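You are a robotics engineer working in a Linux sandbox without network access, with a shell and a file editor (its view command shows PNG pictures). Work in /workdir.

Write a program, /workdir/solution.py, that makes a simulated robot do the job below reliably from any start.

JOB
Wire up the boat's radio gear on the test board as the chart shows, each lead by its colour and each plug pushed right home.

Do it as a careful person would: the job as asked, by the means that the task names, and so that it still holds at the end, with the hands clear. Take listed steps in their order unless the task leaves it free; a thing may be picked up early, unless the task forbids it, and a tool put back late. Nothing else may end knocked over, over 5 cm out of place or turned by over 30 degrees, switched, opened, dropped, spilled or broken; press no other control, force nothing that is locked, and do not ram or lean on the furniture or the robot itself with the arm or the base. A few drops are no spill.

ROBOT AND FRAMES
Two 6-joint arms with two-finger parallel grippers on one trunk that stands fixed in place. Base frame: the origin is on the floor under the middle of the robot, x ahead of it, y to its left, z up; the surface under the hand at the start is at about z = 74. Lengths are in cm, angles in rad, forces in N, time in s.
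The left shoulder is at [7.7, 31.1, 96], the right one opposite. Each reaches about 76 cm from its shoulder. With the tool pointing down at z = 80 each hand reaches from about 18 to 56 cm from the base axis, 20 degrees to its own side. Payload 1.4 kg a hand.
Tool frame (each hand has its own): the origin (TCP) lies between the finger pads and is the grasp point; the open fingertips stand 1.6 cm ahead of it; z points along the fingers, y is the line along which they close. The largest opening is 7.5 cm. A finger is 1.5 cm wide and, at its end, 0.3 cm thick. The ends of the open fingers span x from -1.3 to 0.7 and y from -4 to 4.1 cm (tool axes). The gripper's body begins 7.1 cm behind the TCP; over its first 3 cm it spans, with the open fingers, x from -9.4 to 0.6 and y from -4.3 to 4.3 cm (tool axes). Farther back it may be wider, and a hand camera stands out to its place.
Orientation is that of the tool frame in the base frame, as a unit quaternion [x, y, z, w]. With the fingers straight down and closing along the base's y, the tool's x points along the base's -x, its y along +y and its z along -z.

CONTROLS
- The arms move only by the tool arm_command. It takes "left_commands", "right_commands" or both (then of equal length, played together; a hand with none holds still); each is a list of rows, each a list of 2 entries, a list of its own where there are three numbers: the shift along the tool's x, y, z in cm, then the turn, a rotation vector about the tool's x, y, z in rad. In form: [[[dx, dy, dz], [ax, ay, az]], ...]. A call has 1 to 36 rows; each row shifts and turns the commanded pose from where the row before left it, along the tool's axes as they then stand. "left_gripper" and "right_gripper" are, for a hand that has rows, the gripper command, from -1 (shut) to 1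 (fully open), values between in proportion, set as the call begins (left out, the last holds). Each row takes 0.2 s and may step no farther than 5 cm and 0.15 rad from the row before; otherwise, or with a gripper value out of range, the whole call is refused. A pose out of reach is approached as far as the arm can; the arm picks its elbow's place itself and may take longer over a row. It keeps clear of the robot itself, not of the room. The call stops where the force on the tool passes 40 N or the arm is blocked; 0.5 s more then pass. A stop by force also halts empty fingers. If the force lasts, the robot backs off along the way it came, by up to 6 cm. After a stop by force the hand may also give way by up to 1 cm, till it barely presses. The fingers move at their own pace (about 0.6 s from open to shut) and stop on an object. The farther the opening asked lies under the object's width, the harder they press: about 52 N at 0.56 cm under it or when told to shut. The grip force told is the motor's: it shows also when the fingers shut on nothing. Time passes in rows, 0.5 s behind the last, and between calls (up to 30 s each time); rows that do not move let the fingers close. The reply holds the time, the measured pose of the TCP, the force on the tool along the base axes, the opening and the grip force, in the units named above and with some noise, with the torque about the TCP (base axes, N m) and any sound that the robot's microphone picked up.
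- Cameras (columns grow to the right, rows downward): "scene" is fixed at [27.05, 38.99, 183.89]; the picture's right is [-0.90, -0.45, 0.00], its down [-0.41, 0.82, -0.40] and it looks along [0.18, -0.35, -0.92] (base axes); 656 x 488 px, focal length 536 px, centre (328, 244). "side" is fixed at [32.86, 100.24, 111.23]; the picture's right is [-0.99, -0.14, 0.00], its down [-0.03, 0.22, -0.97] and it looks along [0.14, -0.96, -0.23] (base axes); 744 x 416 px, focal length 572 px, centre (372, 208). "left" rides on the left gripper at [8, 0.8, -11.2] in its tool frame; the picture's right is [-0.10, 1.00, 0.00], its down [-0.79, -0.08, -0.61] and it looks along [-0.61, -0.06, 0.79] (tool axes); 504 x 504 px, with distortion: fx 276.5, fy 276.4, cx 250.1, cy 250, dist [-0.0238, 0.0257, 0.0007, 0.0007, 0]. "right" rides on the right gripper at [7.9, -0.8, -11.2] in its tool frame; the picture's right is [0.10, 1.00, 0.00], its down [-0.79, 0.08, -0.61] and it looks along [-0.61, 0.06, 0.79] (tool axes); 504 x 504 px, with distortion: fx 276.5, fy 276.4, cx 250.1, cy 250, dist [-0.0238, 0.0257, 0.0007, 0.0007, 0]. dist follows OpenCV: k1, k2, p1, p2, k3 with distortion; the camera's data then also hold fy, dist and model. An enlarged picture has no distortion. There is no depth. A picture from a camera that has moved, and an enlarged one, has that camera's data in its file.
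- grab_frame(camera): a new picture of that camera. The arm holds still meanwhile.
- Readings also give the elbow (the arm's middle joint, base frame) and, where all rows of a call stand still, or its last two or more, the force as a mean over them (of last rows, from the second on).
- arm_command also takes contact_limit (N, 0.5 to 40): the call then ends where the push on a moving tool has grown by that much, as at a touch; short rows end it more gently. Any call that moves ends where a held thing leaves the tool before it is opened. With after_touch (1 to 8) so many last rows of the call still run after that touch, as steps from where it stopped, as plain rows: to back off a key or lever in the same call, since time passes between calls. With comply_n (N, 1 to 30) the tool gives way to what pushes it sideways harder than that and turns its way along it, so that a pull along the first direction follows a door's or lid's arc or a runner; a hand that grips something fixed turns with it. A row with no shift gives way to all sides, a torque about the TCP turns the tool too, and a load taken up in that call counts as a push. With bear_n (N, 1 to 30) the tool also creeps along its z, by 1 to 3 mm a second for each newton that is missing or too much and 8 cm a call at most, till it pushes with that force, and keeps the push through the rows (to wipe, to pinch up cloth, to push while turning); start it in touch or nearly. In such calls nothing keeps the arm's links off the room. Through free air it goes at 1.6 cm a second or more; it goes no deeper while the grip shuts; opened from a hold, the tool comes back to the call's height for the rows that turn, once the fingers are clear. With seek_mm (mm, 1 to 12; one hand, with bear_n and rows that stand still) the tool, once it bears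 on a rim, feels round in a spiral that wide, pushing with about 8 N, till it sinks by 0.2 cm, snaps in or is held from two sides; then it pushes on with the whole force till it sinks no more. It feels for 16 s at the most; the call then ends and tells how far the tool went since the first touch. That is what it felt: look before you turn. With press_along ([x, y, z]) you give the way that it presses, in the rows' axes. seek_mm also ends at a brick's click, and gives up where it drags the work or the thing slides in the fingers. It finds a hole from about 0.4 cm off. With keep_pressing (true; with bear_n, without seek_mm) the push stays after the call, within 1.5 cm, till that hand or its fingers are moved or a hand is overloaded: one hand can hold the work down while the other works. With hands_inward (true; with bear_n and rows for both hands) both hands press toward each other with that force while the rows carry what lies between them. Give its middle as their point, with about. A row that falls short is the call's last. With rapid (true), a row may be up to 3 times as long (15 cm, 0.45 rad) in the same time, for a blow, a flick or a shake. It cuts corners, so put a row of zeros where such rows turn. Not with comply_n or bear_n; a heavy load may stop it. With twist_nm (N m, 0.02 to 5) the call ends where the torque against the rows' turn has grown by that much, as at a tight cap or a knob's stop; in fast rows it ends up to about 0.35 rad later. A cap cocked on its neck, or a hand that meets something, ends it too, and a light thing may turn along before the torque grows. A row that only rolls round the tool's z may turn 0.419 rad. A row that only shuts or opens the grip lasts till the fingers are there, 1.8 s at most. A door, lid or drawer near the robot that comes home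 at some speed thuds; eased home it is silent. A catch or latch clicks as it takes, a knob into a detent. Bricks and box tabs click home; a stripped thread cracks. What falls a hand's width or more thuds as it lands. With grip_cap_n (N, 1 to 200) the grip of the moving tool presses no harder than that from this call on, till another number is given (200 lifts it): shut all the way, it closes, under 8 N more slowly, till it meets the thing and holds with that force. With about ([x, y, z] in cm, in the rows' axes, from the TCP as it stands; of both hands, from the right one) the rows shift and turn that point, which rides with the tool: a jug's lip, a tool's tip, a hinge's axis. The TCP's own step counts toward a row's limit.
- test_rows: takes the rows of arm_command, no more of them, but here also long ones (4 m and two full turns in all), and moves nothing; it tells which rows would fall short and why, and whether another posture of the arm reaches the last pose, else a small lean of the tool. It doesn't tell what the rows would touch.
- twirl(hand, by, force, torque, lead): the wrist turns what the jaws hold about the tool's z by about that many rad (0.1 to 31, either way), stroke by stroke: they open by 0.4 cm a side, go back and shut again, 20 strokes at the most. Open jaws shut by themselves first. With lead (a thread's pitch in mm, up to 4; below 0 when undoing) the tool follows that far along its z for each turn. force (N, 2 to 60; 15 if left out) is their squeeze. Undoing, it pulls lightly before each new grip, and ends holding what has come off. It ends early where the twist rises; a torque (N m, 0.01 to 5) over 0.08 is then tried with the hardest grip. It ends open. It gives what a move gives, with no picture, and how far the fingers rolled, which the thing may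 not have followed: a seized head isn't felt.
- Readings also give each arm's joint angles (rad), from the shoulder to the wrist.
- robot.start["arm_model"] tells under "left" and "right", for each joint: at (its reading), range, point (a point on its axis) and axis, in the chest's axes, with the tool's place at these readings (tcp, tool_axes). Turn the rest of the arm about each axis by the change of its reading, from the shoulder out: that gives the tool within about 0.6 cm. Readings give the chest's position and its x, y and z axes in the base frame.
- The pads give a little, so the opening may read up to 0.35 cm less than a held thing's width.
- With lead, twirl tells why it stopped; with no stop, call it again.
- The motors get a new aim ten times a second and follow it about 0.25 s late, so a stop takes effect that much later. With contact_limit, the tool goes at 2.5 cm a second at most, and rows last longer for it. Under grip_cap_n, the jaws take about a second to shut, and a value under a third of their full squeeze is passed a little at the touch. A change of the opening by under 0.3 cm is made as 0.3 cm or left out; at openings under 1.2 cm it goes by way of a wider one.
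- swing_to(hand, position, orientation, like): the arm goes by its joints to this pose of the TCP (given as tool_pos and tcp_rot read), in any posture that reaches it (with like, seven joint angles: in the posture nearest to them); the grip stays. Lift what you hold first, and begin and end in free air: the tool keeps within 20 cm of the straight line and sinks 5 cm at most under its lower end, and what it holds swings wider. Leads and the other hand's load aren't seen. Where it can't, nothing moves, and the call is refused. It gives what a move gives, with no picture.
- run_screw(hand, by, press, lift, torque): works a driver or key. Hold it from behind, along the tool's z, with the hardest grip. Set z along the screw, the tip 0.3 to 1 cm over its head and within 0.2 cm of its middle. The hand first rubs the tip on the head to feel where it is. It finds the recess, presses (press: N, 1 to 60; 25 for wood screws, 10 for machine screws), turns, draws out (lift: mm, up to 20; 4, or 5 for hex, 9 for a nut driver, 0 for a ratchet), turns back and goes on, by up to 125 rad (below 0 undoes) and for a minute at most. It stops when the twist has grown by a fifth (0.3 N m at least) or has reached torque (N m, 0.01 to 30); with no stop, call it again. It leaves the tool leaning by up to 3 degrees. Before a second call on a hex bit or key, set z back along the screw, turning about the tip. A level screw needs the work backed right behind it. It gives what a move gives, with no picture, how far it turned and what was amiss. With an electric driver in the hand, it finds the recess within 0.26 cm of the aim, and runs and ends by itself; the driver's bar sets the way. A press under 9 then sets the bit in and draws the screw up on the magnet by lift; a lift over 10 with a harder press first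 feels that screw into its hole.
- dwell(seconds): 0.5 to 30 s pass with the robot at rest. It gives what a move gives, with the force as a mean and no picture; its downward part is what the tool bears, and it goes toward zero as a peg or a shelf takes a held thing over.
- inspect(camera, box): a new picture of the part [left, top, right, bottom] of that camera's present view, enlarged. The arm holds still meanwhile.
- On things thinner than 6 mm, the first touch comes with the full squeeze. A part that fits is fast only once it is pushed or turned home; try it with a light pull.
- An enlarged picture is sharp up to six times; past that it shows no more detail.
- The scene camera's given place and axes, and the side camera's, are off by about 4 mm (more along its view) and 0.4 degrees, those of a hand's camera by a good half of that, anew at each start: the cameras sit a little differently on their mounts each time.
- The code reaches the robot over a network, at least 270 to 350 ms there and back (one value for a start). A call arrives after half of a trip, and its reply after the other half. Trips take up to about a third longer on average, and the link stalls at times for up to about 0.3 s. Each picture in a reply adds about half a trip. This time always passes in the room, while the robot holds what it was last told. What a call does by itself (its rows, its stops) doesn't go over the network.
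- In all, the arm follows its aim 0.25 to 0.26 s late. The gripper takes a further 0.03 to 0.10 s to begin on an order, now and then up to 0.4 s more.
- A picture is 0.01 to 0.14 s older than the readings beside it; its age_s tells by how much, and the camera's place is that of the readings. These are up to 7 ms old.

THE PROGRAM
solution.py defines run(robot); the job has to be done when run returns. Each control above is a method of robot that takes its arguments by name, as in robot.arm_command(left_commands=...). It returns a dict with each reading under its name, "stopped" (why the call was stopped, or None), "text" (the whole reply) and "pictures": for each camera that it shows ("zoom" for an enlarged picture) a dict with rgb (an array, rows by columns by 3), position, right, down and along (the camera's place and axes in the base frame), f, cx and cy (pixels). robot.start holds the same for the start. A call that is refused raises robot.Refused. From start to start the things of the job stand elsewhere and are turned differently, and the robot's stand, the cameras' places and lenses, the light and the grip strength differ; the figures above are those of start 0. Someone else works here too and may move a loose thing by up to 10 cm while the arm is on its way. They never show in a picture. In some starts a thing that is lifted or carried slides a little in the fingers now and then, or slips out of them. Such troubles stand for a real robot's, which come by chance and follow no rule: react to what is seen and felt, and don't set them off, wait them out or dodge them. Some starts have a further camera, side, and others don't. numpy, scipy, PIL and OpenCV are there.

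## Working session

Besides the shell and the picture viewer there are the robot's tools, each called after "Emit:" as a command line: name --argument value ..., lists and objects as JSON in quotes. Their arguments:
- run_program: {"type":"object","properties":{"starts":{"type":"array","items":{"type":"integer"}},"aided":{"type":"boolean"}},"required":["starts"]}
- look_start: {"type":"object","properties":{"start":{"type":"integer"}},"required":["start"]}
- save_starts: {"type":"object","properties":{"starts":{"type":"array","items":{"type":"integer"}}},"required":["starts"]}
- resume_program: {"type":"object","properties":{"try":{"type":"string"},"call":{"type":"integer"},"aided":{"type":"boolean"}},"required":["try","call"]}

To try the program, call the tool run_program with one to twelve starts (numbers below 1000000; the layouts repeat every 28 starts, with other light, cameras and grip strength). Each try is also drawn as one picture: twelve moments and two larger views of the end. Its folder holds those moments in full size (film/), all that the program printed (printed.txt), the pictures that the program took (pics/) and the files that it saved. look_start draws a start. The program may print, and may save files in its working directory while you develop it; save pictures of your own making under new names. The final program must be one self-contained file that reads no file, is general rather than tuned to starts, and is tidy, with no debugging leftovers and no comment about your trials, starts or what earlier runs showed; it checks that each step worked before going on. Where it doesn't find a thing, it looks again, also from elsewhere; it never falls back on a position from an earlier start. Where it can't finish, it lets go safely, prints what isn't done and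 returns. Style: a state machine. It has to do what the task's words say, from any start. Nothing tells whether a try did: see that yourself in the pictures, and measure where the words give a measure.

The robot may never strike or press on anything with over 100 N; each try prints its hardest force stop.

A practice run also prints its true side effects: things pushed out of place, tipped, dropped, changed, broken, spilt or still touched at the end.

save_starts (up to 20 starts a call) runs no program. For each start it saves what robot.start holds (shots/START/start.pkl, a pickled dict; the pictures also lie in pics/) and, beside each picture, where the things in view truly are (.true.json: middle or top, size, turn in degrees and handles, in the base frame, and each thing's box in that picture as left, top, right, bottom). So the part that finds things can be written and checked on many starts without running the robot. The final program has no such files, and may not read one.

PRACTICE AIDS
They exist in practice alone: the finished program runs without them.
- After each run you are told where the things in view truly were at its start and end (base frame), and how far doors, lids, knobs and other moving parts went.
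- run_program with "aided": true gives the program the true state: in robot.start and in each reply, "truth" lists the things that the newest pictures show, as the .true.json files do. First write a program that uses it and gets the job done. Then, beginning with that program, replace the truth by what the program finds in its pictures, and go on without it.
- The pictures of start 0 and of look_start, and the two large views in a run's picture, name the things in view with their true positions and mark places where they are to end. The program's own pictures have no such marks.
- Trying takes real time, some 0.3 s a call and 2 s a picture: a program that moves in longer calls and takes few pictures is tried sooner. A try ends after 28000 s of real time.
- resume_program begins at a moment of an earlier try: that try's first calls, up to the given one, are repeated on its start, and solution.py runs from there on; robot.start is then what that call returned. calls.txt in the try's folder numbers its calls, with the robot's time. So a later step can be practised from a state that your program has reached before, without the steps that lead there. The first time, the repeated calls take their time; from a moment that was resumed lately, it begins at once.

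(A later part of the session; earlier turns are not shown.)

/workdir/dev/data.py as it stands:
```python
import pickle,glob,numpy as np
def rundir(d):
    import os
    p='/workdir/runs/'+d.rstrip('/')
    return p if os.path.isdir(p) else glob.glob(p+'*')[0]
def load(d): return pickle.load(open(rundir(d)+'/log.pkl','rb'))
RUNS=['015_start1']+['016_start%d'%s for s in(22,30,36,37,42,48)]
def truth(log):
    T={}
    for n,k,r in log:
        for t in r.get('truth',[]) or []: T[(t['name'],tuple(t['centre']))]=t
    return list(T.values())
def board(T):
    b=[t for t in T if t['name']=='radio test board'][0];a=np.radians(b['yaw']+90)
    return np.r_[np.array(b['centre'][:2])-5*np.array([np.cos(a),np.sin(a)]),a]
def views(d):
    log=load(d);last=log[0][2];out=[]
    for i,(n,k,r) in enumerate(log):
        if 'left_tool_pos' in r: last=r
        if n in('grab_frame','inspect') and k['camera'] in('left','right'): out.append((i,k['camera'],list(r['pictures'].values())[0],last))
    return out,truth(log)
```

```bash
cd /workdir && cat src/d_plan.py; cat dev/plan1.py; cat dev/wrap.py
```

```text
# ---------------------------------------------------------------------------- planning
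HOVER = 4.5           # the hand looks at a plug from this far above its grip
CARRY_HEIGHT = 9.5
DRAW_HEIGHT = 28.0    # a plug lifted this high draws the other end of its lead
DRAW_REACH = 15.0     # to this far before it
GATE_GAP = 5.0        # the hand looks at the board with the pin this far from it
RUN_UP_GAP = 2.6      # the pin is lined up in runs from this far before the socket
READY_GAP = 0.7       # to this far


def lifted(pose, height):
    return frame(UP * height) @ pose


def shortfall(value, wanted):
    return np.maximum(0.0, 1 - value / wanted) ** 2


def hand_spheres(opening):
    """Centres and radii that cover the fingers, the gripper, its camera and the wrist."""
    spheres = [[x, sign * (opening / 2 + thick), z, 0] for z, front, thick in FINGER_SECTIONS
               for x in (front, (front + 0.7) / 2, 0.7) for sign in (1, -1)]
    spheres += [[x, y, -8.2, 1.1] for x in (-8.4, -4.4, -0.4) for y in (-3.4, 0, 3.4)]
    spheres += [[8, y, -11.2, 1.8] for y in (-0.8, 0.8)]
    spheres += [[-4.4, 0, z, 4.5] for z in (-13, -18, -23)]
    return np.array(spheres)


def room_for_hand(survey, pose, opening):
    spheres = hand_spheres(opening)
    return survey.clearance(apply(pose, spheres[:, :3]), spheres[:, 3])


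@dataclass
class Grip:
    """A way to take something that lies on the table, the fingers' heels beside it."""
    arm: Arm
    pitch: float
    roll: float = 0.0
    twist: float = 0.0        # of the hand against the plug; the shutting fingers take it out
    backward: bool = False    # the hand heads toward the cord, not toward the pin
    opening: float = 3.2
    cost: float = 0.0

    def heading(self, yaw):
        return wrap(yaw + np.pi * self.backward)

    def pose(self, centre, yaw):
        """The hand's pose for a plug with this centre and yaw."""
        depth = (BODY_RADIUS - 0.8 * abs(np.sin(self.roll))) / np.cos(self.roll)
        behind = 1 - 1.2 * self.pitch if self.backward else 0.7
        return (frame(centre) @ turned(UP * self.heading(yaw)) @ turned(EX * self.roll)
                @ hand_pose([-behind, 0, -depth], 0, self.pitch, tool_point=FINGER_HEEL))

    def onto(self, plug):
        return self.pose(plug.centre, plug.yaw + self.twist)


@dataclass
class Task:
    """To take a plug or a piece of its cord, and put it into a socket or down on a spot."""
    piece: Plug
    grip: Grip
    cost: float
    socket: float = None
    spot: Plug = None
    summit: np.ndarray = None     # where it is lifted to on the way, to draw the lead out

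    def resembles(self, other):
        return (self.grip.arm is other.grip.arm and self.grip.backward == other.grip.backward
                and (self.socket is None) == (other.socket is None)
                and np.linalg.norm(self.piece.centre - other.piece.centre) < 2.5)


def in_the_way(survey, plug, opening):
    """How much other leads, or the table's edge, are where the fingers come down; infinite
    if they would come down round a seated plug or its cord."""
    pose = frame(plug.centre) @ turned(UP * plug.yaw)
    gap = look_up(survey.overhead, apply(pose, np.outer([-2, -1, 0, 1], EX))).min() - opening / 2
    if gap < 1.1:
        return np.inf
    across = apply(pose, [[x, y, 0] for x in np.arange(-1.2, 0.7, 0.2)
                          for y in np.arange(-opening / 2 - 0.4, opening / 2 + 0.5, 0.2)])
    return (12 * sum(look_up(cord, across).mean() for colour, cord in survey.cords.items()
                     if colour != plug.colour)
            + 2 * np.mean(look_up(survey.room, across) < 0) + 8 * shortfall(gap, 2.6))


def grips_for(survey, plug, arm, backward, pitches, rolls):
    """The ways in which this arm can take this plug, the best first."""
    grips = []
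    crowding = {opening: in_the_way(survey, plug, opening) for opening in (3.2, 2.4)}
    for pitch, roll, twist in product(pitches, rolls, (0, 12, -12, 24, -24)):
        for opening in (3.2, 2.4)[:1 + (abs(twist) < 20)]:
            grip = Grip(arm, rad(pitch), rad(roll), rad(twist), backward, opening)
            pose = grip.onto(plug)
            margin = arm.margin(pose, lifted(pose, CARRY_HEIGHT))
            if margin < 0.07:
                break
            room = room_for_hand(survey, pose, opening)
            if room > 0 and np.isfinite(crowding[opening]):
                grip.cost = (abs(pitch - pitches[0]) / 25 + (roll / 12) ** 2 + (twist / 20) ** 2
                             + (3.2 - opening) + 3 * shortfall(margin, 0.3)
                             + 4 * shortfall(room, 1.5) + crowding[opening])
                grips.append(grip)
    return sorted(grips, key=lambda grip: grip.cost)


def socket_point(socket):
    return np.array([0, socket, SOCKET_HEIGHT])


def holding_pose(survey, arm, socket):
    """Where the shut fingers of this arm best press the board down while the other hand
    pushes at this socket: on a module's flat top, as upright as the arm's length allows."""
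    shoulder = apply(inverse(arm.rig.board), [6, 30 * SIDES[arm.side], 96])
    options = []
    for box in BOARD_BOXES[1:]:
        for y, pitch in product(np.linspace(box[1] + 2.2, box[4] - 2.2, 4), range(20, 66, 5)):
            apart = (y - socket) * SIDES[arm.side]
            spot = np.array([1.8, y, box[5]])
            pose = hand_pose(spot, np.arctan2(*(spot - shoulder)[1::-1]), rad(pitch),
                             tool_point=FINGER_HEEL)
            if apart > 14 and arm.margin(pose, lifted(pose, 9)) > 0.12:
                room = room_for_hand(survey, lifted(pose, 1.5), 0)
                options.append((abs(apart - 19) / 8 + pitch / 20 + 5 * shortfall(room, 1.2), pose))
    return min(options, key=lambda option: option[0])[1] if options else None


def plugging_cost(survey, arm, pitch, socket):
    """How awkward it is for this arm to push a plug into this socket; infinite if it cannot."""
    seat = Grip(arm, pitch).pose(socket_point(socket) - EX * BODY_LENGTH / 2, 0)
    pushing = arm.solve(seat) + arm.push(seat, FINGER_HEEL, 24 * EX)
    margin = min(arm.margin(seat, frame([-GATE_GAP - 2, 0, 6]) @ seat), joint_margin(pushing) + 0.1)
    if margin < 0.1 or holding_pose(survey, arm.rig.other(arm), socket) is None:
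        return np.inf
    return 3 * shortfall(margin, 0.3) + 2 * (arm.solve(seat)[4] - np.pi / 2) ** 2


def route(grip, start, spot, summit=None):
    """The hand's poses on the way from where it took a piece to above a spot."""
    first, last = grip.heading(start.yaw + grip.twist), grip.heading(spot.yaw)
    origin = start.centre + UP * CARRY_HEIGHT - min(start.remainder, 4) * direction(start.yaw)
    goal = spot.centre + UP * 6
    poses = [grip.pose(origin, first + np.pi * grip.backward)]
    lean, delay = 0.0, 1
    if summit is not None:
        origin, first, lean, delay = summit, 0.0, rad(28) - grip.pitch, 3
    for share in np.linspace(0, 1, 7):
        centre = origin + (goal - origin) * [share ** delay, share, share]
        poses.append(grip.pose(centre, first + share * (last - first) + np.pi * grip.backward)
                     @ turned(-EY * lean * (1 - share)))
    return poses


class Lead:
    """What can be done next with one lead."""

    def __init__(self, survey, rig, colour):
        self.survey, self.rig, self.colour = survey, rig, colour
        self.free = [socket for socket in CHART[colour] if socket not in survey.seated]
        self.seated = [seated_plug(colour, socket) for socket in CHART[colour]
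                       if socket in survey.seated]
        self.plugs = [plug for plug in survey.plugs if plug.colour == colour]
        self.clutter = survey.clutter(colour)
        self.socket_costs = {(arm, pitch, socket): plugging_cost(survey, arm, rad(pitch), socket)
                             for arm, pitch, socket in product(rig.arms, (35, 42), self.free)}

    def mate(self, plug):
        """The plug at the other end of the cord, if it shows."""
        return next((other for other in self.seated + self.plugs
                     if np.linalg.norm(other.centre - plug.centre) > 2.7), None)

    def summit(self, plug):
        """Where to lift a plug to if the other end of its lead lies far back, so that it is
        drawn out in front of the board; else None."""
        if self.seated or plug.remainder or plug.centre[0] > -2.5:
            return None
        mate = self.mate(plug)
        cord = [mate.tail] if mate else self.survey.trace_cord(plug, CORD_LENGTH[self.colour])
        if (mate.centre if mate else cord[-1])[0] < -2.5:
            return None
        lanes = min(cord, key=lambda point: abs(point[0]))[1] + np.arange(-6, 6.1, 0.5)
        grid = np.stack(np.meshgrid(np.arange(-14, 5), lanes), -1)
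        room = look_up(np.minimum(self.survey.room, self.survey.overhead - 2), grid).min(1)
        y = lanes[np.argmin(5 * shortfall(room, 5) + np.linspace(-0.6, 0.6, len(lanes)) ** 2)]
        xs = np.arange(-24, -20.9, 0.5)
        over_table = look_up(self.survey.room, np.c_[xs, np.full(len(xs), y)]) > 0.5
        return np.array([xs[over_table | (xs == xs[-1])][0], y, DRAW_HEIGHT])

    def plugging_tasks(self, plug):
        """The ways to take a plug as it lies and put it into a free socket."""
        mate = self.mate(plug)
        if self.summit(plug) is not None:
            return
        for arm in self.rig.arms:
            grips = grips_for(self.survey, plug, arm, False, (35, 42), (0, 7, -7, 14, -14))
            for pitch, socket in product((35, 42), self.free):
                grip = next((grip for grip in grips if grip.pitch == rad(pitch)), None)
                if grip and np.isfinite(self.socket_costs[arm, pitch, socket]):
                    cost = grip.cost + self.socket_costs[arm, pitch, socket]
                    if mate and not self.seated:
                        span = np.linalg.norm(mate.centre - socket_point(socket))
                        cost += min(1.5, max(0, CORD_LENGTH[self.colour] - span) / 8)
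                    yield Task(plug, grip, cost, socket)

    def open_places(self):
        """Places where a plug would lie in the open, and how crowded each is."""
        places = map_points(BODY_RADIUS)[::7, ::7].reshape(-1, 3)
        room = look_up(self.survey.room, places)
        crowding = (8 * shortfall(room, 6) + 8 * shortfall(look_up(self.clutter, places), 3.5)
                    + 12 * shortfall(look_up(self.survey.overhead, places), 6))
        kept = (places[:, 0] < -5) & (room > 3) & (crowding < 6)
        return places[kept], crowding[kept]

    def retaking_cost(self, spot):
        """How awkward it would be to plug from this spot."""
        costs = [np.inf]
        for arm in self.rig.arms:
            pose = Grip(arm, rad(35)).onto(spot)
            margin = arm.margin(pose)
            if margin > 0.07:
                costs.append(3 * shortfall(margin, 0.45)
                             + 4 * shortfall(room_for_hand(self.survey, pose, 3.2), 2.5)
                             + min(self.socket_costs[arm, 35, socket] for socket in self.free))
        return min(costs)

    def spot_costs(self, piece, grip, mate):
        """For plugs that lie at open places (columns) and point in all directions (rows):
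        the spots for the piece, and how far each is from what is wanted: in the open, with
        the cord neither taut nor in a heap."""
        places, crowding = self.open_places()
        yaws = rad(np.arange(-180, 180, 12))[:, None]
        turns = grip.heading(yaws) - grip.heading(piece.yaw + grip.twist)
        axes = np.stack([np.cos(yaws), np.sin(yaws), 0 * yaws], -1)
        spots = places - min(piece.remainder, 10) * axes
        costs = (crowding + 0.1 * turns ** 2 + 99 * (look_up(self.survey.room, spots) < 2)
                 + 2 * shortfall(look_up(self.clutter, places + 2 * axes).clip(0), 1.5)
                 + 2 * shortfall(look_up(self.survey.room, places - 7 * axes).clip(0), 2))
        if not mate:
            return spots, yaws, costs + np.linalg.norm(places - piece.centre, axis=1) / 5
        chords = (spots - 2.25 * axes - mate.tail)[..., :2]
        leaving = wrap(np.arctan2(chords[..., 1], chords[..., 0]) - mate.yaw - np.pi)
        before = wrap(np.arctan2(*(piece.tail - mate.tail)[1::-1]) - mate.yaw - np.pi)
        curl = before + wrap(piece.yaw + grip.twist - before - mate.yaw - np.pi)
        bends = abs(np.array([leaving, curl + turns - leaving]))
        slack = (CORD_LENGTH[self.colour] - piece.remainder - np.linalg.norm(chords, axis=-1)
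                 - 4.5 * (bends - np.sin(bends.clip(0, np.pi))).sum(0))
        costs += ((slack - 4) / (9 if self.seated else 5)) ** 2 + 99 * (slack < 2)
        costs += 8 * shortfall(np.linalg.norm((places - mate.centre)[:, :2], axis=1), 9)
        return spots, yaws, costs

    def laying_task(self, piece, grip, mate, summit=None):
        """The best way to lay a piece, taken with this grip, so that its plug is easy to take."""
        spots, yaws, costs = self.spot_costs(piece, grip, mate)
        best = None
        for index in np.argsort(costs, None)[:2500]:
            turn, place = np.unravel_index(index, costs.shape)
            spot, cost = Plug(self.colour, spots[turn, place], yaws[turn, 0]), costs[turn, place]
            if cost > (best.cost - grip.cost if best else 25):
                break
            pose = grip.pose(spot.centre, spot.yaw)
            if grip.arm.margin(pose) > 0.08:
                plug = replace(spot, centre=spot.centre + min(piece.remainder, 10) * direction(spot.yaw))
                cost += (grip.cost + min(self.retaking_cost(plug), 6 if summit is None else 2.5)
                         + 4 * shortfall(room_for_hand(self.survey, pose, 3.2), 2))
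                if (cost < (best.cost if best else np.inf)
                        and grip.arm.margin(*route(grip, piece, spot, summit)) > 0.03):
                    best = Task(piece, grip, cost, spot=spot, summit=summit)
        return best

    def laying_tasks(self, piece, mate):
        """The ways to take a piece from either end and lay it out anew."""
        summit = self.summit(piece)
        if summit is not None:
            mate = Plug(self.colour, (summit + EX * DRAW_REACH) * [1, 1, 0], 0)
        for arm, backward in product(self.rig.arms, (False, True)):
            grips = (grips_for(self.survey, piece, arm, backward, (15,), (0,)) if piece.remainder else
                     grips_for(self.survey, piece, arm, backward, (20, 10, 35), (0, 7, -7, 14, -14, 21, -21)))
            task = grips and self.laying_task(piece, grips[0], mate, summit)
            if task:
                task.cost += piece.remainder / 2
                yield task

    def cord_pieces(self):
        """Pieces of cord by which a loose plug can be moved, each with the lead's other plug."""
        length = CORD_LENGTH[self.colour]
        for plug in self.plugs:
            cord = self.survey.trace_cord(plug, 15)
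            for index in range(2, len(cord) - 2, 2):
                yield self.piece_of(cord[::-1], -1 - index, index + 2.25), self.mate(plug)
        for plug in self.seated + self.plugs if len(self.plugs) < len(self.free) else []:
            cord = self.survey.trace_cord(plug, length)
            for index in range(len(cord) - 3, 11, -2)[:6]:
                yield self.piece_of(cord, index, length - index + 2.25), plug

    def piece_of(self, cord, index, remainder):
        along = cord[index + 2] - cord[index - 2]
        return Plug(self.colour, np.r_[cord[index, :2], BODY_RADIUS], np.arctan2(along[1], along[0]),
                    remainder=remainder)

    def next_task(self, fair_cost, failures):
        """Plugging if it costs no more than is fair; else laying a plug out anew; else moving
        it by its cord. What has failed before costs more."""
        stages = [
            (task for plug in self.plugs for task in self.plugging_tasks(plug)),
            (task for plug in self.plugs for task in self.laying_tasks(plug, self.mate(plug))),
            (task for piece, mate in self.cord_pieces() for task in self.laying_tasks(piece, mate))]
        best = None
        for stage, least in zip(stages, (0, fair_cost, fair_cost + 2)):
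            if best and best.cost <= least:
                break
            for task in stage:
                repeats = sum(task.resembles(failure) for failure in failures)
                task.cost = least + task.cost / (3 if least else 1) + 2 * repeats ** 2
                if repeats < 3 and (best is None or task.cost < best.cost):
                    best = task
        return best

"""plan on the surveys stored in the first exploratory runs"""
import sys,time,types;sys.path.insert(0,'/workdir/dev')
from replay import *
from data import *
G=current();G['dev']=lambda *a:None;globals().update({k:v for k,v in G.items() if not k.startswith('__')})
def rd(r,h): return frame(r[h+'_tool_pos'],Rotation.from_quat(r[h+'_tcp_rot']).as_matrix())
def cam(p): return frame(p['position'],np.stack([p['right'],p['down'],p['along']],1))
def show(t):
    if not t: return None
    g=t.grip;return '%s %s %.0f %s %s back=%d op %.1f cost %.1f sock %s'%(t.piece.colour,t.piece.centre[:2],np.degrees(t.piece.yaw),g.arm.side,np.degrees([g.pitch,g.roll,g.twist]),g.backward,g.opening,t.cost,t.socket)+(' spot %s %.0f summit %s'%(t.spot.centre[:2],np.degrees(t.spot.yaw),t.summit) if t.spot else '')
ims=[]
for d in RUNS[:6]:
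    V,T=views(d);S=load(d)[0][2];vs=[]
    for i,h,pic,r in V[:3]:
        tool=rd(r,h);mount=inverse(rd(S,h))@cam(S['pictures'][h]);B0=on_table(49,-5,0)
        v=View(pic,mount,inverse(B0)@tool,r[h+'_grip_width'],table_shade(pic['rgb']))
        search_board(v,16,.3);s=fit_board(v,v.tool,3);vs.append(v)
    sv=Survey(vs,{});print(d,board(T),[(p.colour[0],round(p.score,2)) for p in sv.plugs]);im=draw_survey(sv)
    rig=Rig(types.SimpleNamespace(start=S));rig.board=on_table(*board(T))
    P=lambda p:tuple(int(a) for a in (539-(p[1]-MAP_ORIGIN[1])/CELL,279-(p[0]-MAP_ORIGIN[0])/CELL))
    for c in CHART:
        t0=time.time();L=Lead(sv,rig,c);t=L.next_task(4);print('  ',show(t),'%.1fs'%(time.time()-t0))
        if L.plugs:
            for q in sv.trace_cord(min(L.plugs,key=lambda p:p.centre[0])): cv2.circle(im,P(q),1,(255,255,255),-1)
        if t and t.spot: cv2.arrowedLine(im,P(t.spot.tail),P(t.spot.centre+2.5*direction(t.spot.yaw)),(0,160,0) if c=='green' else (200,0,0),2,tipLength=.3)
    ims.append(im)
from PIL import Image
Image.fromarray(np.vstack([np.hstack(ims[i:i+3]) for i in(0,3)])).save('/workdir/v/t.png')


# ======================= dev only =======================
import pickle as _pk, time as _tm, traceback as _tb
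np.set_printoptions(precision=2, suppress=True, linewidth=220)
_LOG = []; _OUT = open('dev.txt', 'w'); _T0 = _tm.time(); _NS = [0]
class _P(_pk.Pickler):
    def persistent_id(s, o): return o.__name__ if isinstance(o, type) and globals().get(o.__name__) is o and o.__module__ == __name__ else None
    def reducer_override(s, o):
        if type(o).__module__ == __name__ and not isinstance(o, type): return object.__new__, (type(o),), o.__dict__
        return NotImplemented
class U(_pk.Unpickler):
    def persistent_load(s, n): return globals()[n]
def dev(*a):
    print(len(_LOG), *[('%.2f' % x if isinstance(x, (float, np.floating)) else x) for x in a], file=_OUT, flush=True)
def dev_state(job, state):
    dev('==', state.__name__, 'real %.0f' % (_tm.time() - _T0), 't', job.rig.reply.get('time_s'))
    if state.__name__ in ('look_over', 'choose', 'line_up'):
        r = job.rig.robot; job.rig.robot = None; sv = job.survey
        if state.__name__ == 'look_over' and sv: job.survey = True
        if state.__name__ == 'look_over' or DEV_FULL: _P(open('state%d.pkl' % len(_LOG), 'wb')).dump((job, state.__name__))
        job.rig.robot = r; job.survey = sv
def dev_survey(job):
    from PIL import Image
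    Image.fromarray(draw_survey(job.survey)).save('map%02d.png' % _NS[0]); _NS[0] += 1
    b = job.rig.board
    dev('board', b[:2, 3], np.degrees(rotation_of(b)[2]), 'skews', *[np.r_[a.skew[:3, 3], np.degrees(rotation_of(a.skew))] for a in job.rig.arms])
    dev('plugs', *['%s(%.1f,%.1f,%.0f|%.2f)' % (p.colour[0], *p.centre[:2], np.degrees(p.yaw), p.score) for p in job.survey.plugs], 'seated', list(job.seated))
def dev_task(t):
    g = t.grip
    dev('TASK', t.piece.colour, t.piece.centre[:2], np.degrees(t.piece.yaw).round(), g.arm.side, np.degrees([g.pitch, g.roll, g.twist]), g.backward, g.opening, 'cost', t.cost, 'socket', t.socket, t.spot and ('spot', t.spot.centre[:2], round(np.degrees(t.spot.yaw))), t.summit, t.piece.remainder or None)
def dev_peek(job):
    if not DEV_PEEK: return
    for c in ('scene', 'side'):
        if c in job.rig.robot.start['pictures']:
            r = job.rig.robot.grab_frame(camera=c)
            dev('peek', *['%s%s%.0f' % (t['name'][0], apply(inverse(job.rig.board), t['centre']), t['yaw'] + 90) for t in r.get('truth', []) if t['name'] == job.task.piece.colour + ' plug'])
class _Robot:
    def __init__(s, r): s.r = r; s.start = r.start; s.Refused = r.Refused
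    def __getattr__(s, n):
        def f(**k):
            try: r = getattr(s.r, n)(**k)
            except s.Refused as e: dev('REFUSED', n, e); raise
            _LOG.append((n, k, dict(r)))
            if r.get('stopped'): dev('STOPPED', n, r['stopped'])
            if r.get('heard'): dev('heard', r['heard'])
            return r
        return f
_print = print
def print(*a, **k):
    if 'file' in k or str(a[0])[:8] in ('All eigh', 'Not done'): _print(*a, **k)
    if 'file' not in k: _print(len(_LOG), '!!', *a, file=_OUT, flush=True)
MOST_ROUNDS = min(MOST_ROUNDS, 24)
def run(robot):
    r = _Robot(robot)
    try:
        if DEV_RESUME:
            job, st = U(open(DEV_RESUME, 'rb')).load(); job.rig.robot = r
            for k, v in vars(Job.__new__(Job)).items(): job.__dict__.setdefault(k, v)
            job.run(getattr(job, st))
        else: Job(r).run()
    except Exception: dev(_tb.format_exc()); _print(_tb.format_exc()[-600:])
    dev('END real %.0f' % (_tm.time() - _T0))
    _pk.dump([('start', {}, dict(robot.start))] + _LOG, open('log.pkl', 'wb'))
```

```bash
cd /workdir && sed -n 1,330p src/b_vision.py
```

```text
# ---------------------------------------------------------------------------- pictures
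def sample(image, pixels, border=cv2.BORDER_REPLICATE):
    """The image at rows of (column, row) positions."""
    pixels = pixels.astype(np.float32)
    return cv2.remap(image, pixels[..., 0], pixels[..., 1], cv2.INTER_LINEAR, borderMode=border)


def raw_shades(rgb):
    levels = np.log(cv2.GaussianBlur(rgb.astype(np.float32), (0, 0), 0.6) + 6)
    red, green, blue = np.moveaxis(levels, -1, 0)
    return np.stack([levels.mean(-1), red - green, blue - green], -1)


def table_shade(rgb):
    """The commonest bright colour in the part of the picture that the hand leaves free."""
    shades = raw_shades(rgb)[:len(rgb) * 2 // 5:2, ::2].reshape(-1, 3)
    shades = shades[shades[:, 0] > np.percentile(shades[:, 0], 85) - 0.5]
    shade = np.median(shades, 0)
    for spread in (0.15, 0.08, 0.05):
        shade = np.median(shades[np.linalg.norm((shades - shade)[:, 1:], axis=1) < spread], 0)
    return shade


class View:
    """A hand camera's picture, without distortion and colour cast. `tool` places the hand,
    and so the camera, in the frame that the view is asked about."""

    def __init__(self, picture, mount, tool, opening, white):
        rgb, self.focal = picture['rgb'], picture['f']
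        self.centre = np.array([picture['cx'], picture['cy']]) - 0.5
        if np.any(picture.get('dist')):
            lens = np.array([[self.focal, 0, self.centre[0]],
                             [0, picture.get('fy', self.focal), self.centre[1]], [0, 0, 1]])
            plain = lens.copy()
            plain[1, 1] = self.focal
            maps = cv2.initUndistortRectifyMap(lens, np.array(picture['dist']), None, plain,
                                               rgb.shape[1::-1], cv2.CV_32FC1)
            rgb = cv2.remap(rgb, *maps, cv2.INTER_LINEAR, borderMode=cv2.BORDER_REPLICATE)
        self.rgb = cv2.GaussianBlur(rgb.astype(np.float32), (0, 0), 0.7)
        self.shades = raw_shades(rgb) - white.astype(np.float32)
        upper = self.shades[:len(rgb) * 2 // 5]
        plain = upper[np.linalg.norm(upper[..., 1:], axis=-1) < 0.1, 0]
        self.shades[..., 0] -= (np.percentile(plain, 65) if len(plain) > upper[..., 0].size / 5
                                else np.percentile(self.shades[..., 0], 90))
        self.mount, self.tool, self.opening = mount, tool, opening

    @property
    def eye(self):
        return apply(self.tool, self.mount[:3, 3])

    def project(self, points):
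        camera = self.tool @ self.mount
        local = (points - camera[:3, 3]) @ camera[:3, :3]
        return self.centre + self.focal * local[..., :2] / np.maximum(local[..., 2:], 0.1)

    def rays(self, pixels):
        flat = (pixels - self.centre) / self.focal
        ahead = np.ones(flat.shape[:-1] + (1,))
        return np.concatenate([flat, ahead], -1) @ (self.tool @ self.mount)[:3, :3].T

    def scale_at(self, points):
        """Pixels per cm."""
        return self.focal / np.linalg.norm(points - self.eye, axis=-1)

    def unhidden(self):
        """1 where the hand does not hide the room."""
        mask = np.ones(self.shades.shape[:2], np.float32)
        parts = [[[x, y, z] for x in (-9.4, 0.8) for y in (-6.5, 6.5) for z in (-6.8, -16)]]
        for sign, pair in product((1, -1), zip(FINGER_SECTIONS, FINGER_SECTIONS[1:])):
            parts.append([[x, sign * (self.opening / 2 + y), z + 0.35] for z, front, thick in pair
                          for x in (front, 0.8) for y in (-0.25, thick + 0.25)])
        for corners in parts:
            outline = np.clip(self.project(apply(self.tool, corners)), -4000, 4000)
            cv2.fillConvexPoly(mask, cv2.convexHull(outline.astype(np.int32)), 0)
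        return mask

    def lead_mask(self, colour):
        """From 0 to 1, how much each pixel has a lead's colour."""
        own = np.array(LEAD_SHADES[colour], np.float32)
        along = self.shades[..., 1:] @ own / (own @ own)
        aside = abs(self.shades[..., 1:] @ np.array([-own[1], own[0]])) / (own @ own)
        return np.clip(2.2 * (along - aside) - 0.35, 0, 1)


# ---------------------------------------------------------------------------- the board
def cast(origin, rays):
    """For each ray: the row of BOARD_SHADES that it meets, and after how many ray lengths."""
    slope = 1 / np.where(abs(rays) < 1e-9, 1e-9, rays)[..., None, :]
    low, high = (BOARD_BOXES[:, :3] - origin) * slope, (BOARD_BOXES[:, 3:] - origin) * slope
    entries = np.minimum(low, high)
    near, far = entries.max(-1), np.maximum(low, high).min(-1)
    lengths = np.where((near < far) & (near > 0), near, np.inf)
    box, length = lengths.argmin(-1), lengths.min(-1)
    top = np.take_along_axis(entries.argmax(-1), box[..., None], -1)[..., 0] == 2
    return np.where(np.isfinite(length), box + len(BOARD_BOXES) * top, -1), length


def board_edges():
    """Points along the edges of the board's boxes, and the edges' directions."""
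    points, tangents = [], []
    for box, axis in product(BOARD_BOXES, range(3)):
        first, second = [other for other in range(3) if other != axis]
        run = np.arange(box[axis] + 0.4, box[axis + 3] - 0.3, 0.8 if axis == 1 else 0.45)
        for a, b in product(box[first::3], box[second::3]):
            edge = np.empty((len(run), 3))
            edge[:, axis], edge[:, first], edge[:, second] = run, a, b
            points.append(edge)
            tangents.append(np.tile(np.eye(3)[axis], (len(run), 1)))
    return np.vstack(points), np.vstack(tangents)


EDGE_POINTS, EDGE_TANGENTS = board_edges()


def search_board(view, span, swing):
    """Shifts and turns the view over the table to where the modules' colours fit best."""
    patches = {-1: [[-2.5, y, 0] for y in range(-26, 27, 2)],
               0: [[0, y, 1.2] for y in range(-26, 27)]}
    for index, box in enumerate(BOARD_BOXES[1:], 1):
        across = np.arange(box[1] + 0.5, box[4])
        patches[index] = [[0, y, z] for y in across for z in (2.7, box[5] - 0.5)]
        patches[index + len(BOARD_BOXES)] = [[x, y, box[5]] for y in across for x in (0.5, 3.8, 6)]
    small, free = view.shades[::2, ::2], view.unhidden()[::2, ::2]
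    likeness = {row: free * (np.exp(-(((small - BOARD_SHADES[row]) * SHADE_WEIGHTS) ** 2).sum(-1)
                                    / 0.06) - 0.25) for row in patches}
    shifts = np.array([[x, y, 0] for x in np.arange(-span, span + 0.1, 0.6)
                       for y in np.arange(-span, span + 0.1, 0.6)])
    best, board = -np.inf, np.eye(4)
    for yaw in np.arange(-swing, swing + 0.01, 0.035):
        scores = sum(sample(cv2.GaussianBlur(likeness[row].astype(np.float32), (0, 0), 1),
                            view.project(shifts[:, None] + apply(turned(UP * yaw), points)) / 2,
                            cv2.BORDER_CONSTANT).sum(1) for row, points in patches.items())
        if scores.max() > best:
            best, board = scores.max(), frame(shifts[scores.argmax()]) @ turned(UP * yaw)
    view.tool = inverse(board) @ view.tool


def locate_steps(profiles, half):
    """In each row of values: where they fall most between neighbouring windows, counted
    from the row's middle, and by how much."""
    sums = np.cumsum(np.pad(profiles, ((0, 0), (1, 0))), 1)
    falls = (2 * sums[:, half:-half] - sums[:, :-2 * half] - sums[:, 2 * half:]) / half
    nearness = 1 - 0.25 * np.linspace(-1, 1, falls.shape[1]) ** 2
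    at = (falls * nearness).argmax(1).clip(1, falls.shape[1] - 2)
    before, peak, after = (falls[np.arange(len(at)), at + step] for step in (-1, 0, 1))
    fraction = np.clip((before - after) / np.minimum(2 * (before - 2 * peak + after), -1e-6), -1, 1)
    return at + fraction - (falls.shape[1] - 1) / 2, peak


def match_board_edges(view, free, reach):
    """The board's visible edge points, where the picture has them, their normals there,
    and which of them were found."""
    pixels = view.project(EDGE_POINTS)
    normals = unit(view.project(EDGE_POINTS + 0.05 * EDGE_TANGENTS) - pixels)[:, ::-1] * [1, -1]
    back, fore = (cast(view.eye, view.rays(pixels + step * normals))[0] for step in (-1.5, 1.5))
    shown = ((back != fore) & (cast(view.eye, EDGE_POINTS - view.eye)[1] > 0.99)
             & (sample(free, pixels[None], cv2.BORDER_CONSTANT)[0] > 0.99))
    points, pixels, normals = EDGE_POINTS[shown], pixels[shown], normals[shown]
    if len(points) == 0:
        return points, pixels, normals, np.zeros(0, bool)
    base = BOARD_SHADES[fore[shown]] * SHADE_WEIGHTS
    contrast = BOARD_SHADES[back[shown]] * SHADE_WEIGHTS - base
    scale = view.scale_at(points)
    window = max(0.25, 3.2 / np.median(scale))
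    spacing = (reach + window) * scale / 30
    lines = pixels[:, None] + np.outer(spacing, np.arange(-30, 31))[..., None] * normals[:, None]
    shades = sample(view.shades, lines) * SHADE_WEIGHTS - base[:, None]
    profiles = (shades * contrast[:, None]).sum(-1) / (contrast ** 2).sum(-1)[:, None]
    offsets, falls = locate_steps(profiles.clip(-0.5, 1.5), round(30 * window / (reach + window)))
    return points, pixels + (offsets * spacing)[:, None] * normals, normals, falls > 0.3


def fit_board(view, expected, slack):
    """Moves the view until the board's edges fit; returns the share that do. The hand is
    thought to be near `expected`, give or take `slack` for the board's place on the table."""
    spread = np.array([0.05 + slack / 50, 0.04, 0.04, 0.6 + slack, 0.6 + slack, 0.45])
    pivot, free = apply(expected, SKEW_PIVOT), view.unhidden()

    def place(state):
        view.tool = (frame(pivot + state[3:]) @ turned(UP * state[0]) @ turned([*state[1:3], 0])
                     @ frame(-pivot) @ expected)

    def errors():
        return ((view.project(points) - pixels) * normals).sum(1)

    def residuals(state):
        place(state)
        return np.r_[0.6 * robust(errors() / tolerance)[found], state / spread]

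    turn = rotation_of(view.tool @ inverse(expected))
    state = np.r_[turn[2], turn[:2], apply(view.tool, SKEW_PIVOT) - pivot]
    for reach in (1.3, 0.9, 0.6, 0.4, 0.25):
        points, pixels, normals, found = match_board_edges(view, free, reach)
        if found.sum() < 30:
            return 0.0
        tolerance = np.maximum(0.8, reach * view.scale_at(points) / 4)
        state = best_fit(residuals, state, spread.clip(0, 1))
        place(state)
    return (found & (abs(errors()) < np.maximum(1.2, 0.1 * view.scale_at(points)))).mean()


# ---------------------------------------------------------------------------- the table
CELL = 0.2
MAP_ORIGIN = np.array([-34.0, -54.0])
MAP_POINTS = np.moveaxis(np.mgrid[:280, :540], 0, -1) * CELL + MAP_ORIGIN


def cells_of(points):
    cells = np.round((np.asarray(points)[..., :2] - MAP_ORIGIN) / CELL).astype(int)
    return tuple(np.moveaxis(cells.clip(0, np.array(MAP_POINTS.shape[:2]) - 1), -1, 0))


def look_up(chart, points):
    """A map of the table at the points' x and y."""
    return chart[cells_of(points)]


@dataclass
class Plug:
    """A plug, or a piece of its cord that stands in for it."""
    colour: str
    centre: np.ndarray        # of its body
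    yaw: float                # where its pin points
    score: float = 0.0
    remainder: float = 0.0    # of a piece of cord: how far ahead of it the plug is

    @property
    def tail(self):
        """Where the cord comes out."""
        return self.centre - (BODY_LENGTH / 2 + RELIEF_LENGTH) * direction(self.yaw)


def seated_plug(colour, socket):
    return Plug(colour, np.array([-BODY_LENGTH / 2, socket, SOCKET_HEIGHT]), 0.0)


def plug_template():
    """Points about a lying plug's centre with weights: for its body and cord, against
    anything of its colour beside and before them."""
    groups = [(1.0, product(np.linspace(-1.1, 1.1, 7), (-0.4, 0, 0.4))),
              (0.3, product((-1.9, -2.3, -2.7, -3.1), (0,))),
              (-0.6, product((-1, 0, 1), (-1.25, -1, 1, 1.25))),
              (-0.5, product((2.3, 2.7, 3.1), (-0.3, 0, 0.3))),
              (-0.3, product((-2.4, -2.9), (-0.8, 0.8)))]
    points, weights = [], []
    for weight, group in groups:
        group = [[x, y, 0] for x, y in group]
        points += group
        weights += [weight / len(group)] * len(group)
    return np.array(points), np.array(weights)


TEMPLATE_POINTS, TEMPLATE_WEIGHTS = plug_template()


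def find_plugs(view, colour, places):
    """The plugs of a colour that lie at any of these places, the likeliest first. Other
    cords may run across them."""
    own = view.lead_mask(colour) * view.unhidden()
    others = np.max([view.lead_mask(other) for other in CHART if other != colour], 0)
    covered = np.clip(own + 0.75 * cv2.dilate(others, np.ones((3, 3))) * view.unhidden(), 0, 1)

    def at(mask, points):
        return sample(mask, view.project(points), cv2.BORDER_CONSTANT)

    disc = np.array([0.4 * direction(yaw) for yaw in np.arange(6) * np.pi / 3] + [np.zeros(3)])
    places = places[np.concatenate([at(covered, part[None])[0] for part in
                                    np.array_split(places, len(places) // 30000 + 1)]) > 0.3]
    if len(places):
        around = places[:30000, None] + disc
        places = places[:30000][(at(covered, around).mean(1) > 0.6) & (at(own, around).mean(1) > 0.1)]
    if not len(places):
        return []
    yaws, wanted = rad(np.arange(-180, 180, 6)), TEMPLATE_WEIGHTS.clip(0)
    scores = np.zeros((len(yaws), len(places)))
    for row, yaw in zip(scores, yaws):
        points = places[:, None] + apply(turned(UP * yaw), TEMPLATE_POINTS)
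        shown = at(own, points)
        row += at(covered, points) @ wanted + shown @ (TEMPLATE_WEIGHTS - wanted)
        row *= shown @ wanted > 0.6
    plugs = []
    while scores.max() > 0.95:
        turn, place = np.unravel_index(scores.argmax(), scores.shape)
        plugs.append(Plug(colour, places[place], yaws[turn], scores.max()))
        scores[:, np.linalg.norm(places - places[place], axis=1) < 2.8] = 0
    return plugs


def find_cord(view, piece):
    """The stretch of cord nearest to where this one is expected; None if there is none."""
    mask = view.lead_mask(piece.colour) * view.unhidden()
    offsets, turns = np.arange(-2.5, 2.51, 0.05), np.arange(-0.5, 0.51, 0.05)
    centres = piece.centre + np.outer(offsets, direction(piece.yaw + np.pi / 2))
    scores = np.array([sample(mask, view.project(
        centres[:, None] - UP * (BODY_RADIUS - CORD_RADIUS)
        + np.outer(np.linspace(-1.5, 1.5, 15), direction(piece.yaw + turn))),
        cv2.BORDER_CONSTANT).mean(1) for turn in turns])
    scores = ndimage.gaussian_filter(scores, 1.5) - 0.04 * abs(offsets)
    turn, offset = np.unravel_index(scores.argmax(), scores.shape)
    if scores.max() > 0.4:
        return replace(piece, centre=centres[offset], yaw=piece.yaw + turns[turn])


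def map_points(height):
    return np.dstack([MAP_POINTS, np.full(MAP_POINTS.shape[:2], height)])


def distance_to(region):
    """Signed distance of each cell of the map from a region."""
    if not region.any():
        return np.full(region.shape, 99.0)
    outside, inside = (cv2.distanceTransform(part.astype(np.uint8), cv2.DIST_L2, 5)
                       for part in (~region, region))
    return (outside - inside) * CELL


def without_thin_parts(region, radius):
    return distance_to(distance_to(region) < -radius) < radius


class Survey:
    """What lies on the table, in the board's frame, from views fitted to the board."""

    def __init__(self, views, seated):
        self.views = views
        self.seated = {socket: colour for socket, colour in seated.items()
                       if self.shows_seated(colour, socket)}
        points = map_points(0.3)
        sharpness = np.zeros(points.shape[:2])
        shades = np.zeros(points.shape, np.float32)
```

```bash
cd /workdir && sed -n 330,580p src/b_vision.py
```

```text
        shades = np.zeros(points.shape, np.float32)
        self.cords = {colour: np.zeros(points.shape[:2], bool) for colour in CHART}
        for view in views:
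            pixels = view.project(points)
            shown = sample(view.unhidden(), pixels, cv2.BORDER_CONSTANT) > 0.99
            shown &= cast(view.eye, points - view.eye)[1] > 1
            better = shown & (view.scale_at(points) > sharpness)
            sharpness[better] = view.scale_at(points)[better]
            shades[better] = sample(view.shades, pixels)[better]
            for colour, cord in self.cords.items():
                cord[better] = (sample(view.lead_mask(colour), pixels) > 0.3)[better]
        self.seen = sharpness > 0
        self.chart_obstacles(cv2.GaussianBlur(shades, (0, 0), 1))
        for cord in self.cords.values():
            cord &= self.room > 0
        self.plugs = [plug for colour in CHART for plug in self.loose_plugs(colour)]
        self.overhead = distance_to(self.raised_parts())

    def shows_seated(self, colour, socket):
        """False if the views that have this socket in them show no plug in it."""
        body = seated_plug(colour, socket).centre + np.outer(np.linspace(-1.3, 0.7, 9), EX)
        shown = []
        for view in self.views:
            pixels = view.project(body + np.outer([-0.4, 0, 0.4], EY)[:, None])
            if sample(view.unhidden(), pixels, cv2.BORDER_CONSTANT).min() > 0.99:
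                shown.append(sample(view.lead_mask(colour), pixels).mean(1).max())
        dev('seated?', colour, socket, np.array(shown))  # dev
        return max(shown, default=1) > 0.3

    def chart_obstacles(self, shades):
        """Finds the free table, and the distance from low things, tall things and walls."""
        plain = (np.linalg.norm(shades[..., 1:], axis=-1) < 0.14) & (shades[..., 0] > -0.7)
        bulky = without_thin_parts(self.seen & ~plain, 1.5)
        parts, _ = ndimage.label(bulky)
        bulky &= (np.bincount(parts.ravel()) * CELL ** 2 > 25)[parts]
        parts, _ = ndimage.label(without_thin_parts(self.seen & ~bulky, 1.2))
        table = parts == np.bincount(parts[parts > 0], minlength=2).argmax()
        self.room = -distance_to(table)
        columns = np.flatnonzero(table.any(0))
        x, y = MAP_POINTS[table.argmax(0)[columns], columns].T
        slope, offset = best_fit(lambda line: robust(np.polyval(line, y) - x), [0, np.median(x)])
        bulky &= MAP_POINTS[..., 0] > slope * MAP_POINTS[..., 1] + offset + 1
        outline = np.zeros(table.shape, np.uint8)
        cv2.fillConvexPoly(outline, cv2.convexHull(cv2.findNonZero(table.astype(np.uint8))), 1)
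        low = ndimage.binary_fill_holes(without_thin_parts(
            bulky & (shades[..., 1] > 0.3) & (shades[..., 2] > -0.3 * shades[..., 1]), 0.6))
        tall = without_thin_parts(bulky & (distance_to(low) > 1), 1)
        self.obstacles = [(3.0, distance_to(low) - 0.3), (10.5, distance_to(tall) - 0.7),
                          (50.0, distance_to(without_thin_parts(tall & (outline == 0), 2)))]

    def loose_plugs(self, colour):
        """The plugs of a lead that lie on the table, each from the view that shows it best."""
        places = map_points(BODY_RADIUS)[(self.room > -0.8) & (self.obstacles[0][1] > 0)
                                         & (MAP_POINTS[..., 0] < 10)]
        found = []
        for view in self.views:
            taken = [view.project(np.array([-2, y, SOCKET_HEIGHT])) for y in self.seated]
            for plug in find_plugs(view, colour, places):
                scale, pixel = view.scale_at(plug.centre), view.project(plug.centre)
                if (cast(view.eye, plug.centre - view.eye)[1] > 1
                        and all(np.linalg.norm(pixel - other) > 1.8 * scale for other in taken)):
                    found.append((plug.score + 0.2 * np.log(scale), plug))
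        plugs = []
        for _, plug in sorted(found, key=lambda entry: -entry[0]):
            if all(np.linalg.norm(plug.centre - other.centre) > 2.8 for other in plugs):
                plugs.append(plug)
        return plugs[:sum(y not in self.seated for y in CHART[colour])]

    def raised_parts(self):
        """The cells over which a seated plug stands, or its cord before it reaches the table."""
        region = np.zeros(self.room.shape, bool)
        for socket, colour in self.seated.items():
            plug = seated_plug(colour, socket)
            points = np.vstack([plug.centre + np.outer(np.arange(-4, 2), EX),
                                self.trace_cord(plug, 10)])
            region[cells_of(points)] = True
        return region

    def clutter(self, colour):
        """The map of distances from the other leads."""
        return distance_to(np.any([cord for other, cord in self.cords.items() if other != colour], 0))

    def trace_cord(self, plug, length):
        """Points a cm apart along a plug's cord, as far as it can be followed."""
        masks = [cv2.dilate(view.lead_mask(plug.colour) * view.unhidden(), np.ones((3, 3)))
                 for view in self.views]
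        turns = np.linspace(-0.45, 0.45, 9)
        paths, yaws, gains = plug.tail[None, None], np.array([plug.yaw + np.pi]), np.zeros((1, 1))
        for step in range(1, int(length)):
            parents = np.repeat(np.arange(len(paths)), len(turns))
            bends = np.tile(turns, len(paths))
            yaws = yaws[parents] + bends
            points = paths[parents, -1] + np.stack([np.cos(yaws), np.sin(yaws), 0 * yaws], 1)
            points[:, 2] = np.interp(step, (2, 12), (plug.centre[2], CORD_RADIUS))
            shown = np.max([sample(mask, view.project(points[None]), cv2.BORDER_CONSTANT)[0]
                            for mask, view in zip(masks, self.views)], 0)
            shown *= (look_up(self.room, points) > -0.3) | (step < 6)
            retraced = (np.linalg.norm(paths[parents, :-3] - points[:, None], axis=2) < 0.8).any(1)
            totals = gains[parents, -1] + shown * ~retraced - 0.35 - 0.8 * bends ** 2
            order = np.argsort(-totals)
            cells = np.round(np.c_[points[order, :2] / 0.3, yaws[order] / 0.2])
            kept = order[np.sort(np.unique(cells, axis=0, return_index=True)[1])[:300]]
            paths = np.concatenate([paths[parents[kept]], points[kept, None]], 1)
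            gains, yaws = np.c_[gains[parents[kept]], totals[kept]], yaws[kept]
        best, end = np.unravel_index(gains.argmax(), gains.shape)
        return paths[best, :end + 1]

    def clearance(self, centres, radii):
        """The least room between these spheres and anything that stands on the table."""
        boxes = np.vstack([BOARD_BOXES, BOARD_FITTINGS]
                          + [[-4, y - 0.6, 0, 0, y + 0.6, 4.3] for y in self.seated])
        beyond = np.maximum(boxes[:, :3] - centres[:, None], centres[:, None] - boxes[:, 3:])
        room = (np.linalg.norm(beyond.clip(0), axis=-1) + beyond.max(-1).clip(None, 0)).min(1)
        for height, distance in self.obstacles:
            room = np.minimum(room, np.maximum(look_up(distance, centres), centres[:, 2] - height))
        return (room - radii).min()


# ---------------------------------------------------------------------------- close-ups
def find_edges(view, values, pixels, normals, reach):
    """Where `values` falls along the normals, within `reach` pixels, and whether it does."""
    steps = np.arange(-reach - 4, reach + 4.1, 0.5)
    lines = pixels[:, None] + steps[:, None] * normals[:, None]
    offsets, falls = locate_steps(sample(values, lines), 6)
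    near = np.round(offsets[:, None] + len(steps) // 2 + np.arange(-5, 6)).astype(int)
    slopes = np.linalg.norm(np.gradient(sample(view.rgb, lines), axis=1), axis=2)
    slopes = np.take_along_axis(slopes, near, 1)
    weights = np.clip(slopes - 0.5 * slopes.max(1, keepdims=True), 1e-9, None)
    edges = pixels + ((weights * steps[near]).sum(1) / weights.sum(1))[:, None] * normals
    inside = ((edges > 3) & (edges < np.array(values.shape[::-1]) - 4)).all(1)
    return edges, inside & (falls > 0.15)


def plug_frame(state):
    """From the body's centre, yaw and rise; x runs toward the pin."""
    return frame(state[:3]) @ turned(UP * state[3]) @ turned(-EY * state[4])


def plug_outline(view, state):
    """Points of a plug's outline as the view sees it, their pixels and outward normals."""
    pose = plug_frame(state)
    eye = apply(inverse(pose), view.eye)
    away, facing = np.hypot(*eye[1:]), np.arctan2(eye[2], eye[1])

    def around(x, radius, angle):
        x, radius, angle = np.broadcast_arrays(x, radius, facing + angle)
        return np.stack([x, radius * np.cos(angle), radius * np.sin(angle)], -1)

    curves, half = [], BODY_LENGTH / 2
    for x, radius in ((np.linspace(half - 0.1, 0.15 - half, 14), np.full(14, BODY_RADIUS)),
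                      (np.linspace(-half - 0.15, -half - 0.8, 4), np.linspace(0.397, 0.295, 4))):
        taper = (radius[-1] - radius[0]) / (x[-1] - x[0])
        limb = np.arccos(np.clip((radius[0] + taper * (eye[0] - x[0])) / away, -1, 1))
        curves += [(around(x, radius, angle), around(x, radius + 0.02, angle))
                   for angle in (limb, -limb)]
    limb = np.arccos(min(1, BODY_RADIUS / away))
    for x, radius in ((half, BODY_RADIUS), (0.05 - half, BODY_RADIUS - 0.015)):
        arc = (limb, 2 * np.pi - limb) if (eye[0] - x) * x > 0 else (-limb, limb)
        angles = np.linspace(*arc, 22)[1:-1]
        curves.append((around(x, radius, angles), around(x * 1.02, radius, angles)))
    outline = []
    for points, beyond in curves:
        pixels = view.project(apply(pose, points))
        normals = unit(np.gradient(pixels, axis=0))[:, ::-1] * [1, -1]
        outward = ((view.project(apply(pose, beyond)) - pixels) * normals).sum(1)
        outline.append((points, pixels, normals * np.sign(outward)[:, None]))
    return [np.vstack(part) for part in zip(*outline)]


def fit_plug(view, colour, guess, spread, start=None, held=False):
    """A plug's state (see plug_frame) from its outline, and the share of it that fits."""
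    own = np.array(LEAD_SHADES[colour], np.float32)
    values = (np.clip(view.shades[..., 1:] @ own / (own @ own), 0.05, 1.3)
              * np.clip(view.shades[..., 0] + 2.3, 0, 1))
    state = np.array(guess if start is None else start, float)
    scale = view.scale_at(state[:3])

    def errors(state):
        return ((view.project(apply(plug_frame(state), points)) - edges) * normals).sum(1)

    def residuals(state):
        return np.r_[robust(errors(state) / tolerance)[found] * tolerance / (0.04 * scale),
                     (state - guess) / spread]

    for reach in (0.3, 0.2, 0.12, 0.07, 0.04):
        points, pixels, normals = plug_outline(view, state)
        edges, found = find_edges(view, values, pixels, normals, max(3, round(reach * scale)))
        visible = (abs(points[:, 1]) < 0.45) | (points[:, 0] < -1.15) | (not held)
        found &= visible
        tolerance = max(1.2, reach * scale / 3)
        state = best_fit(residuals, state, spread)
    return state, (found & (abs(errors(state)) < max(1.2, 0.035 * scale))).sum() / visible.sum()


def search_ring(view, guess, span):
    """Where, within `span` of the guess, the board's face looks most like a socket's ring."""
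    offsets = np.arange(-span - 0.85, span + 0.86, 0.05)
    grid = np.stack(np.broadcast_arrays(0, offsets, offsets[:, None]), -1)
    face = sample(np.log(view.rgb.min(-1) + 8), view.project(guess + grid))
    radii = np.hypot(*np.mgrid[-17:18, -17:18]) * 0.05
    scores = cv2.matchTemplate(face, ((radii > 0.3) & (radii < RING_RADIUS)).astype(np.float32),
                               cv2.TM_CCOEFF_NORMED)
    row, column = np.unravel_index(scores.argmax(), scores.shape)
    return guess + grid[row + 17, column + 17]


def fit_ring(view, guess):
    """The centre of the pale ring round a socket, and the share of its rim that fits."""
    angles = np.linspace(0, 2 * np.pi, 72, endpoint=False)
    rim = RING_RADIUS * np.stack([0 * angles, np.cos(angles), np.sin(angles)], 1)
    values, scale = np.log(view.rgb.min(-1) + 8), view.scale_at(guess)
    centre = np.array(guess, float)

    def errors(centre):
        return ((view.project(centre + rim) - edges) * normals).sum(1)

    def residuals(centre):
        return np.r_[robust(errors(centre) / tolerance)[found] * tolerance / (0.03 * scale),
                     (centre - guess) / [0.12, 0.4, 0.4]]

    for reach in (0.25, 0.15, 0.1, 0.06, 0.04):
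        pixels = view.project(centre + rim)
        normals = unit(pixels - view.project(centre))
        edges, found = find_edges(view, values, pixels, normals, max(3, round(reach * scale)))
        tolerance = max(0.7, reach * scale / 4)
        centre = best_fit(residuals, centre, 0.3)
    return centre, (found & (abs(errors(centre)) < max(1, 0.02 * scale))).mean()


def camera_shift(view):
    """How far the camera sits from its given place on the hand, told by where the open
    fingers' ends show against the table; None if they do not show clearly."""
    offsets = np.arange(-0.9, 0.9, 0.02)
    grid = np.stack(np.broadcast_arrays(0, offsets, offsets[:, None]), -1)
    heels = FINGER_HEEL + np.outer([1, -1], EY) * (view.opening / 2 + 0.15)
    shown = []
    for heel in heels:
        level = sample(view.shades[..., 0], view.project(apply(view.tool, heel + grid)))
        dark, light = np.percentile(level, [4, 75])
        parts, _ = ndimage.label(level < (dark + light) / 2)
        finger = parts == np.bincount(parts[0][parts[0] > 0], minlength=2).argmax()
        end = np.count_nonzero(finger.sum(1) > 4)
        if light - dark < 0.8 or not 12 < end < len(offsets) - 5 or finger[end - 8].sum() > 30:
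            return None
        shown.append(heel + [0, offsets[finger[end - 8]].mean(), offsets[end]])
    pixels = view.project(apply(view.tool, shown))
    return best_fit(lambda shift: np.r_[
        (view.project(apply(view.tool, heels - shift)) - pixels).ravel(), shift / 0.3], np.zeros(3))
```

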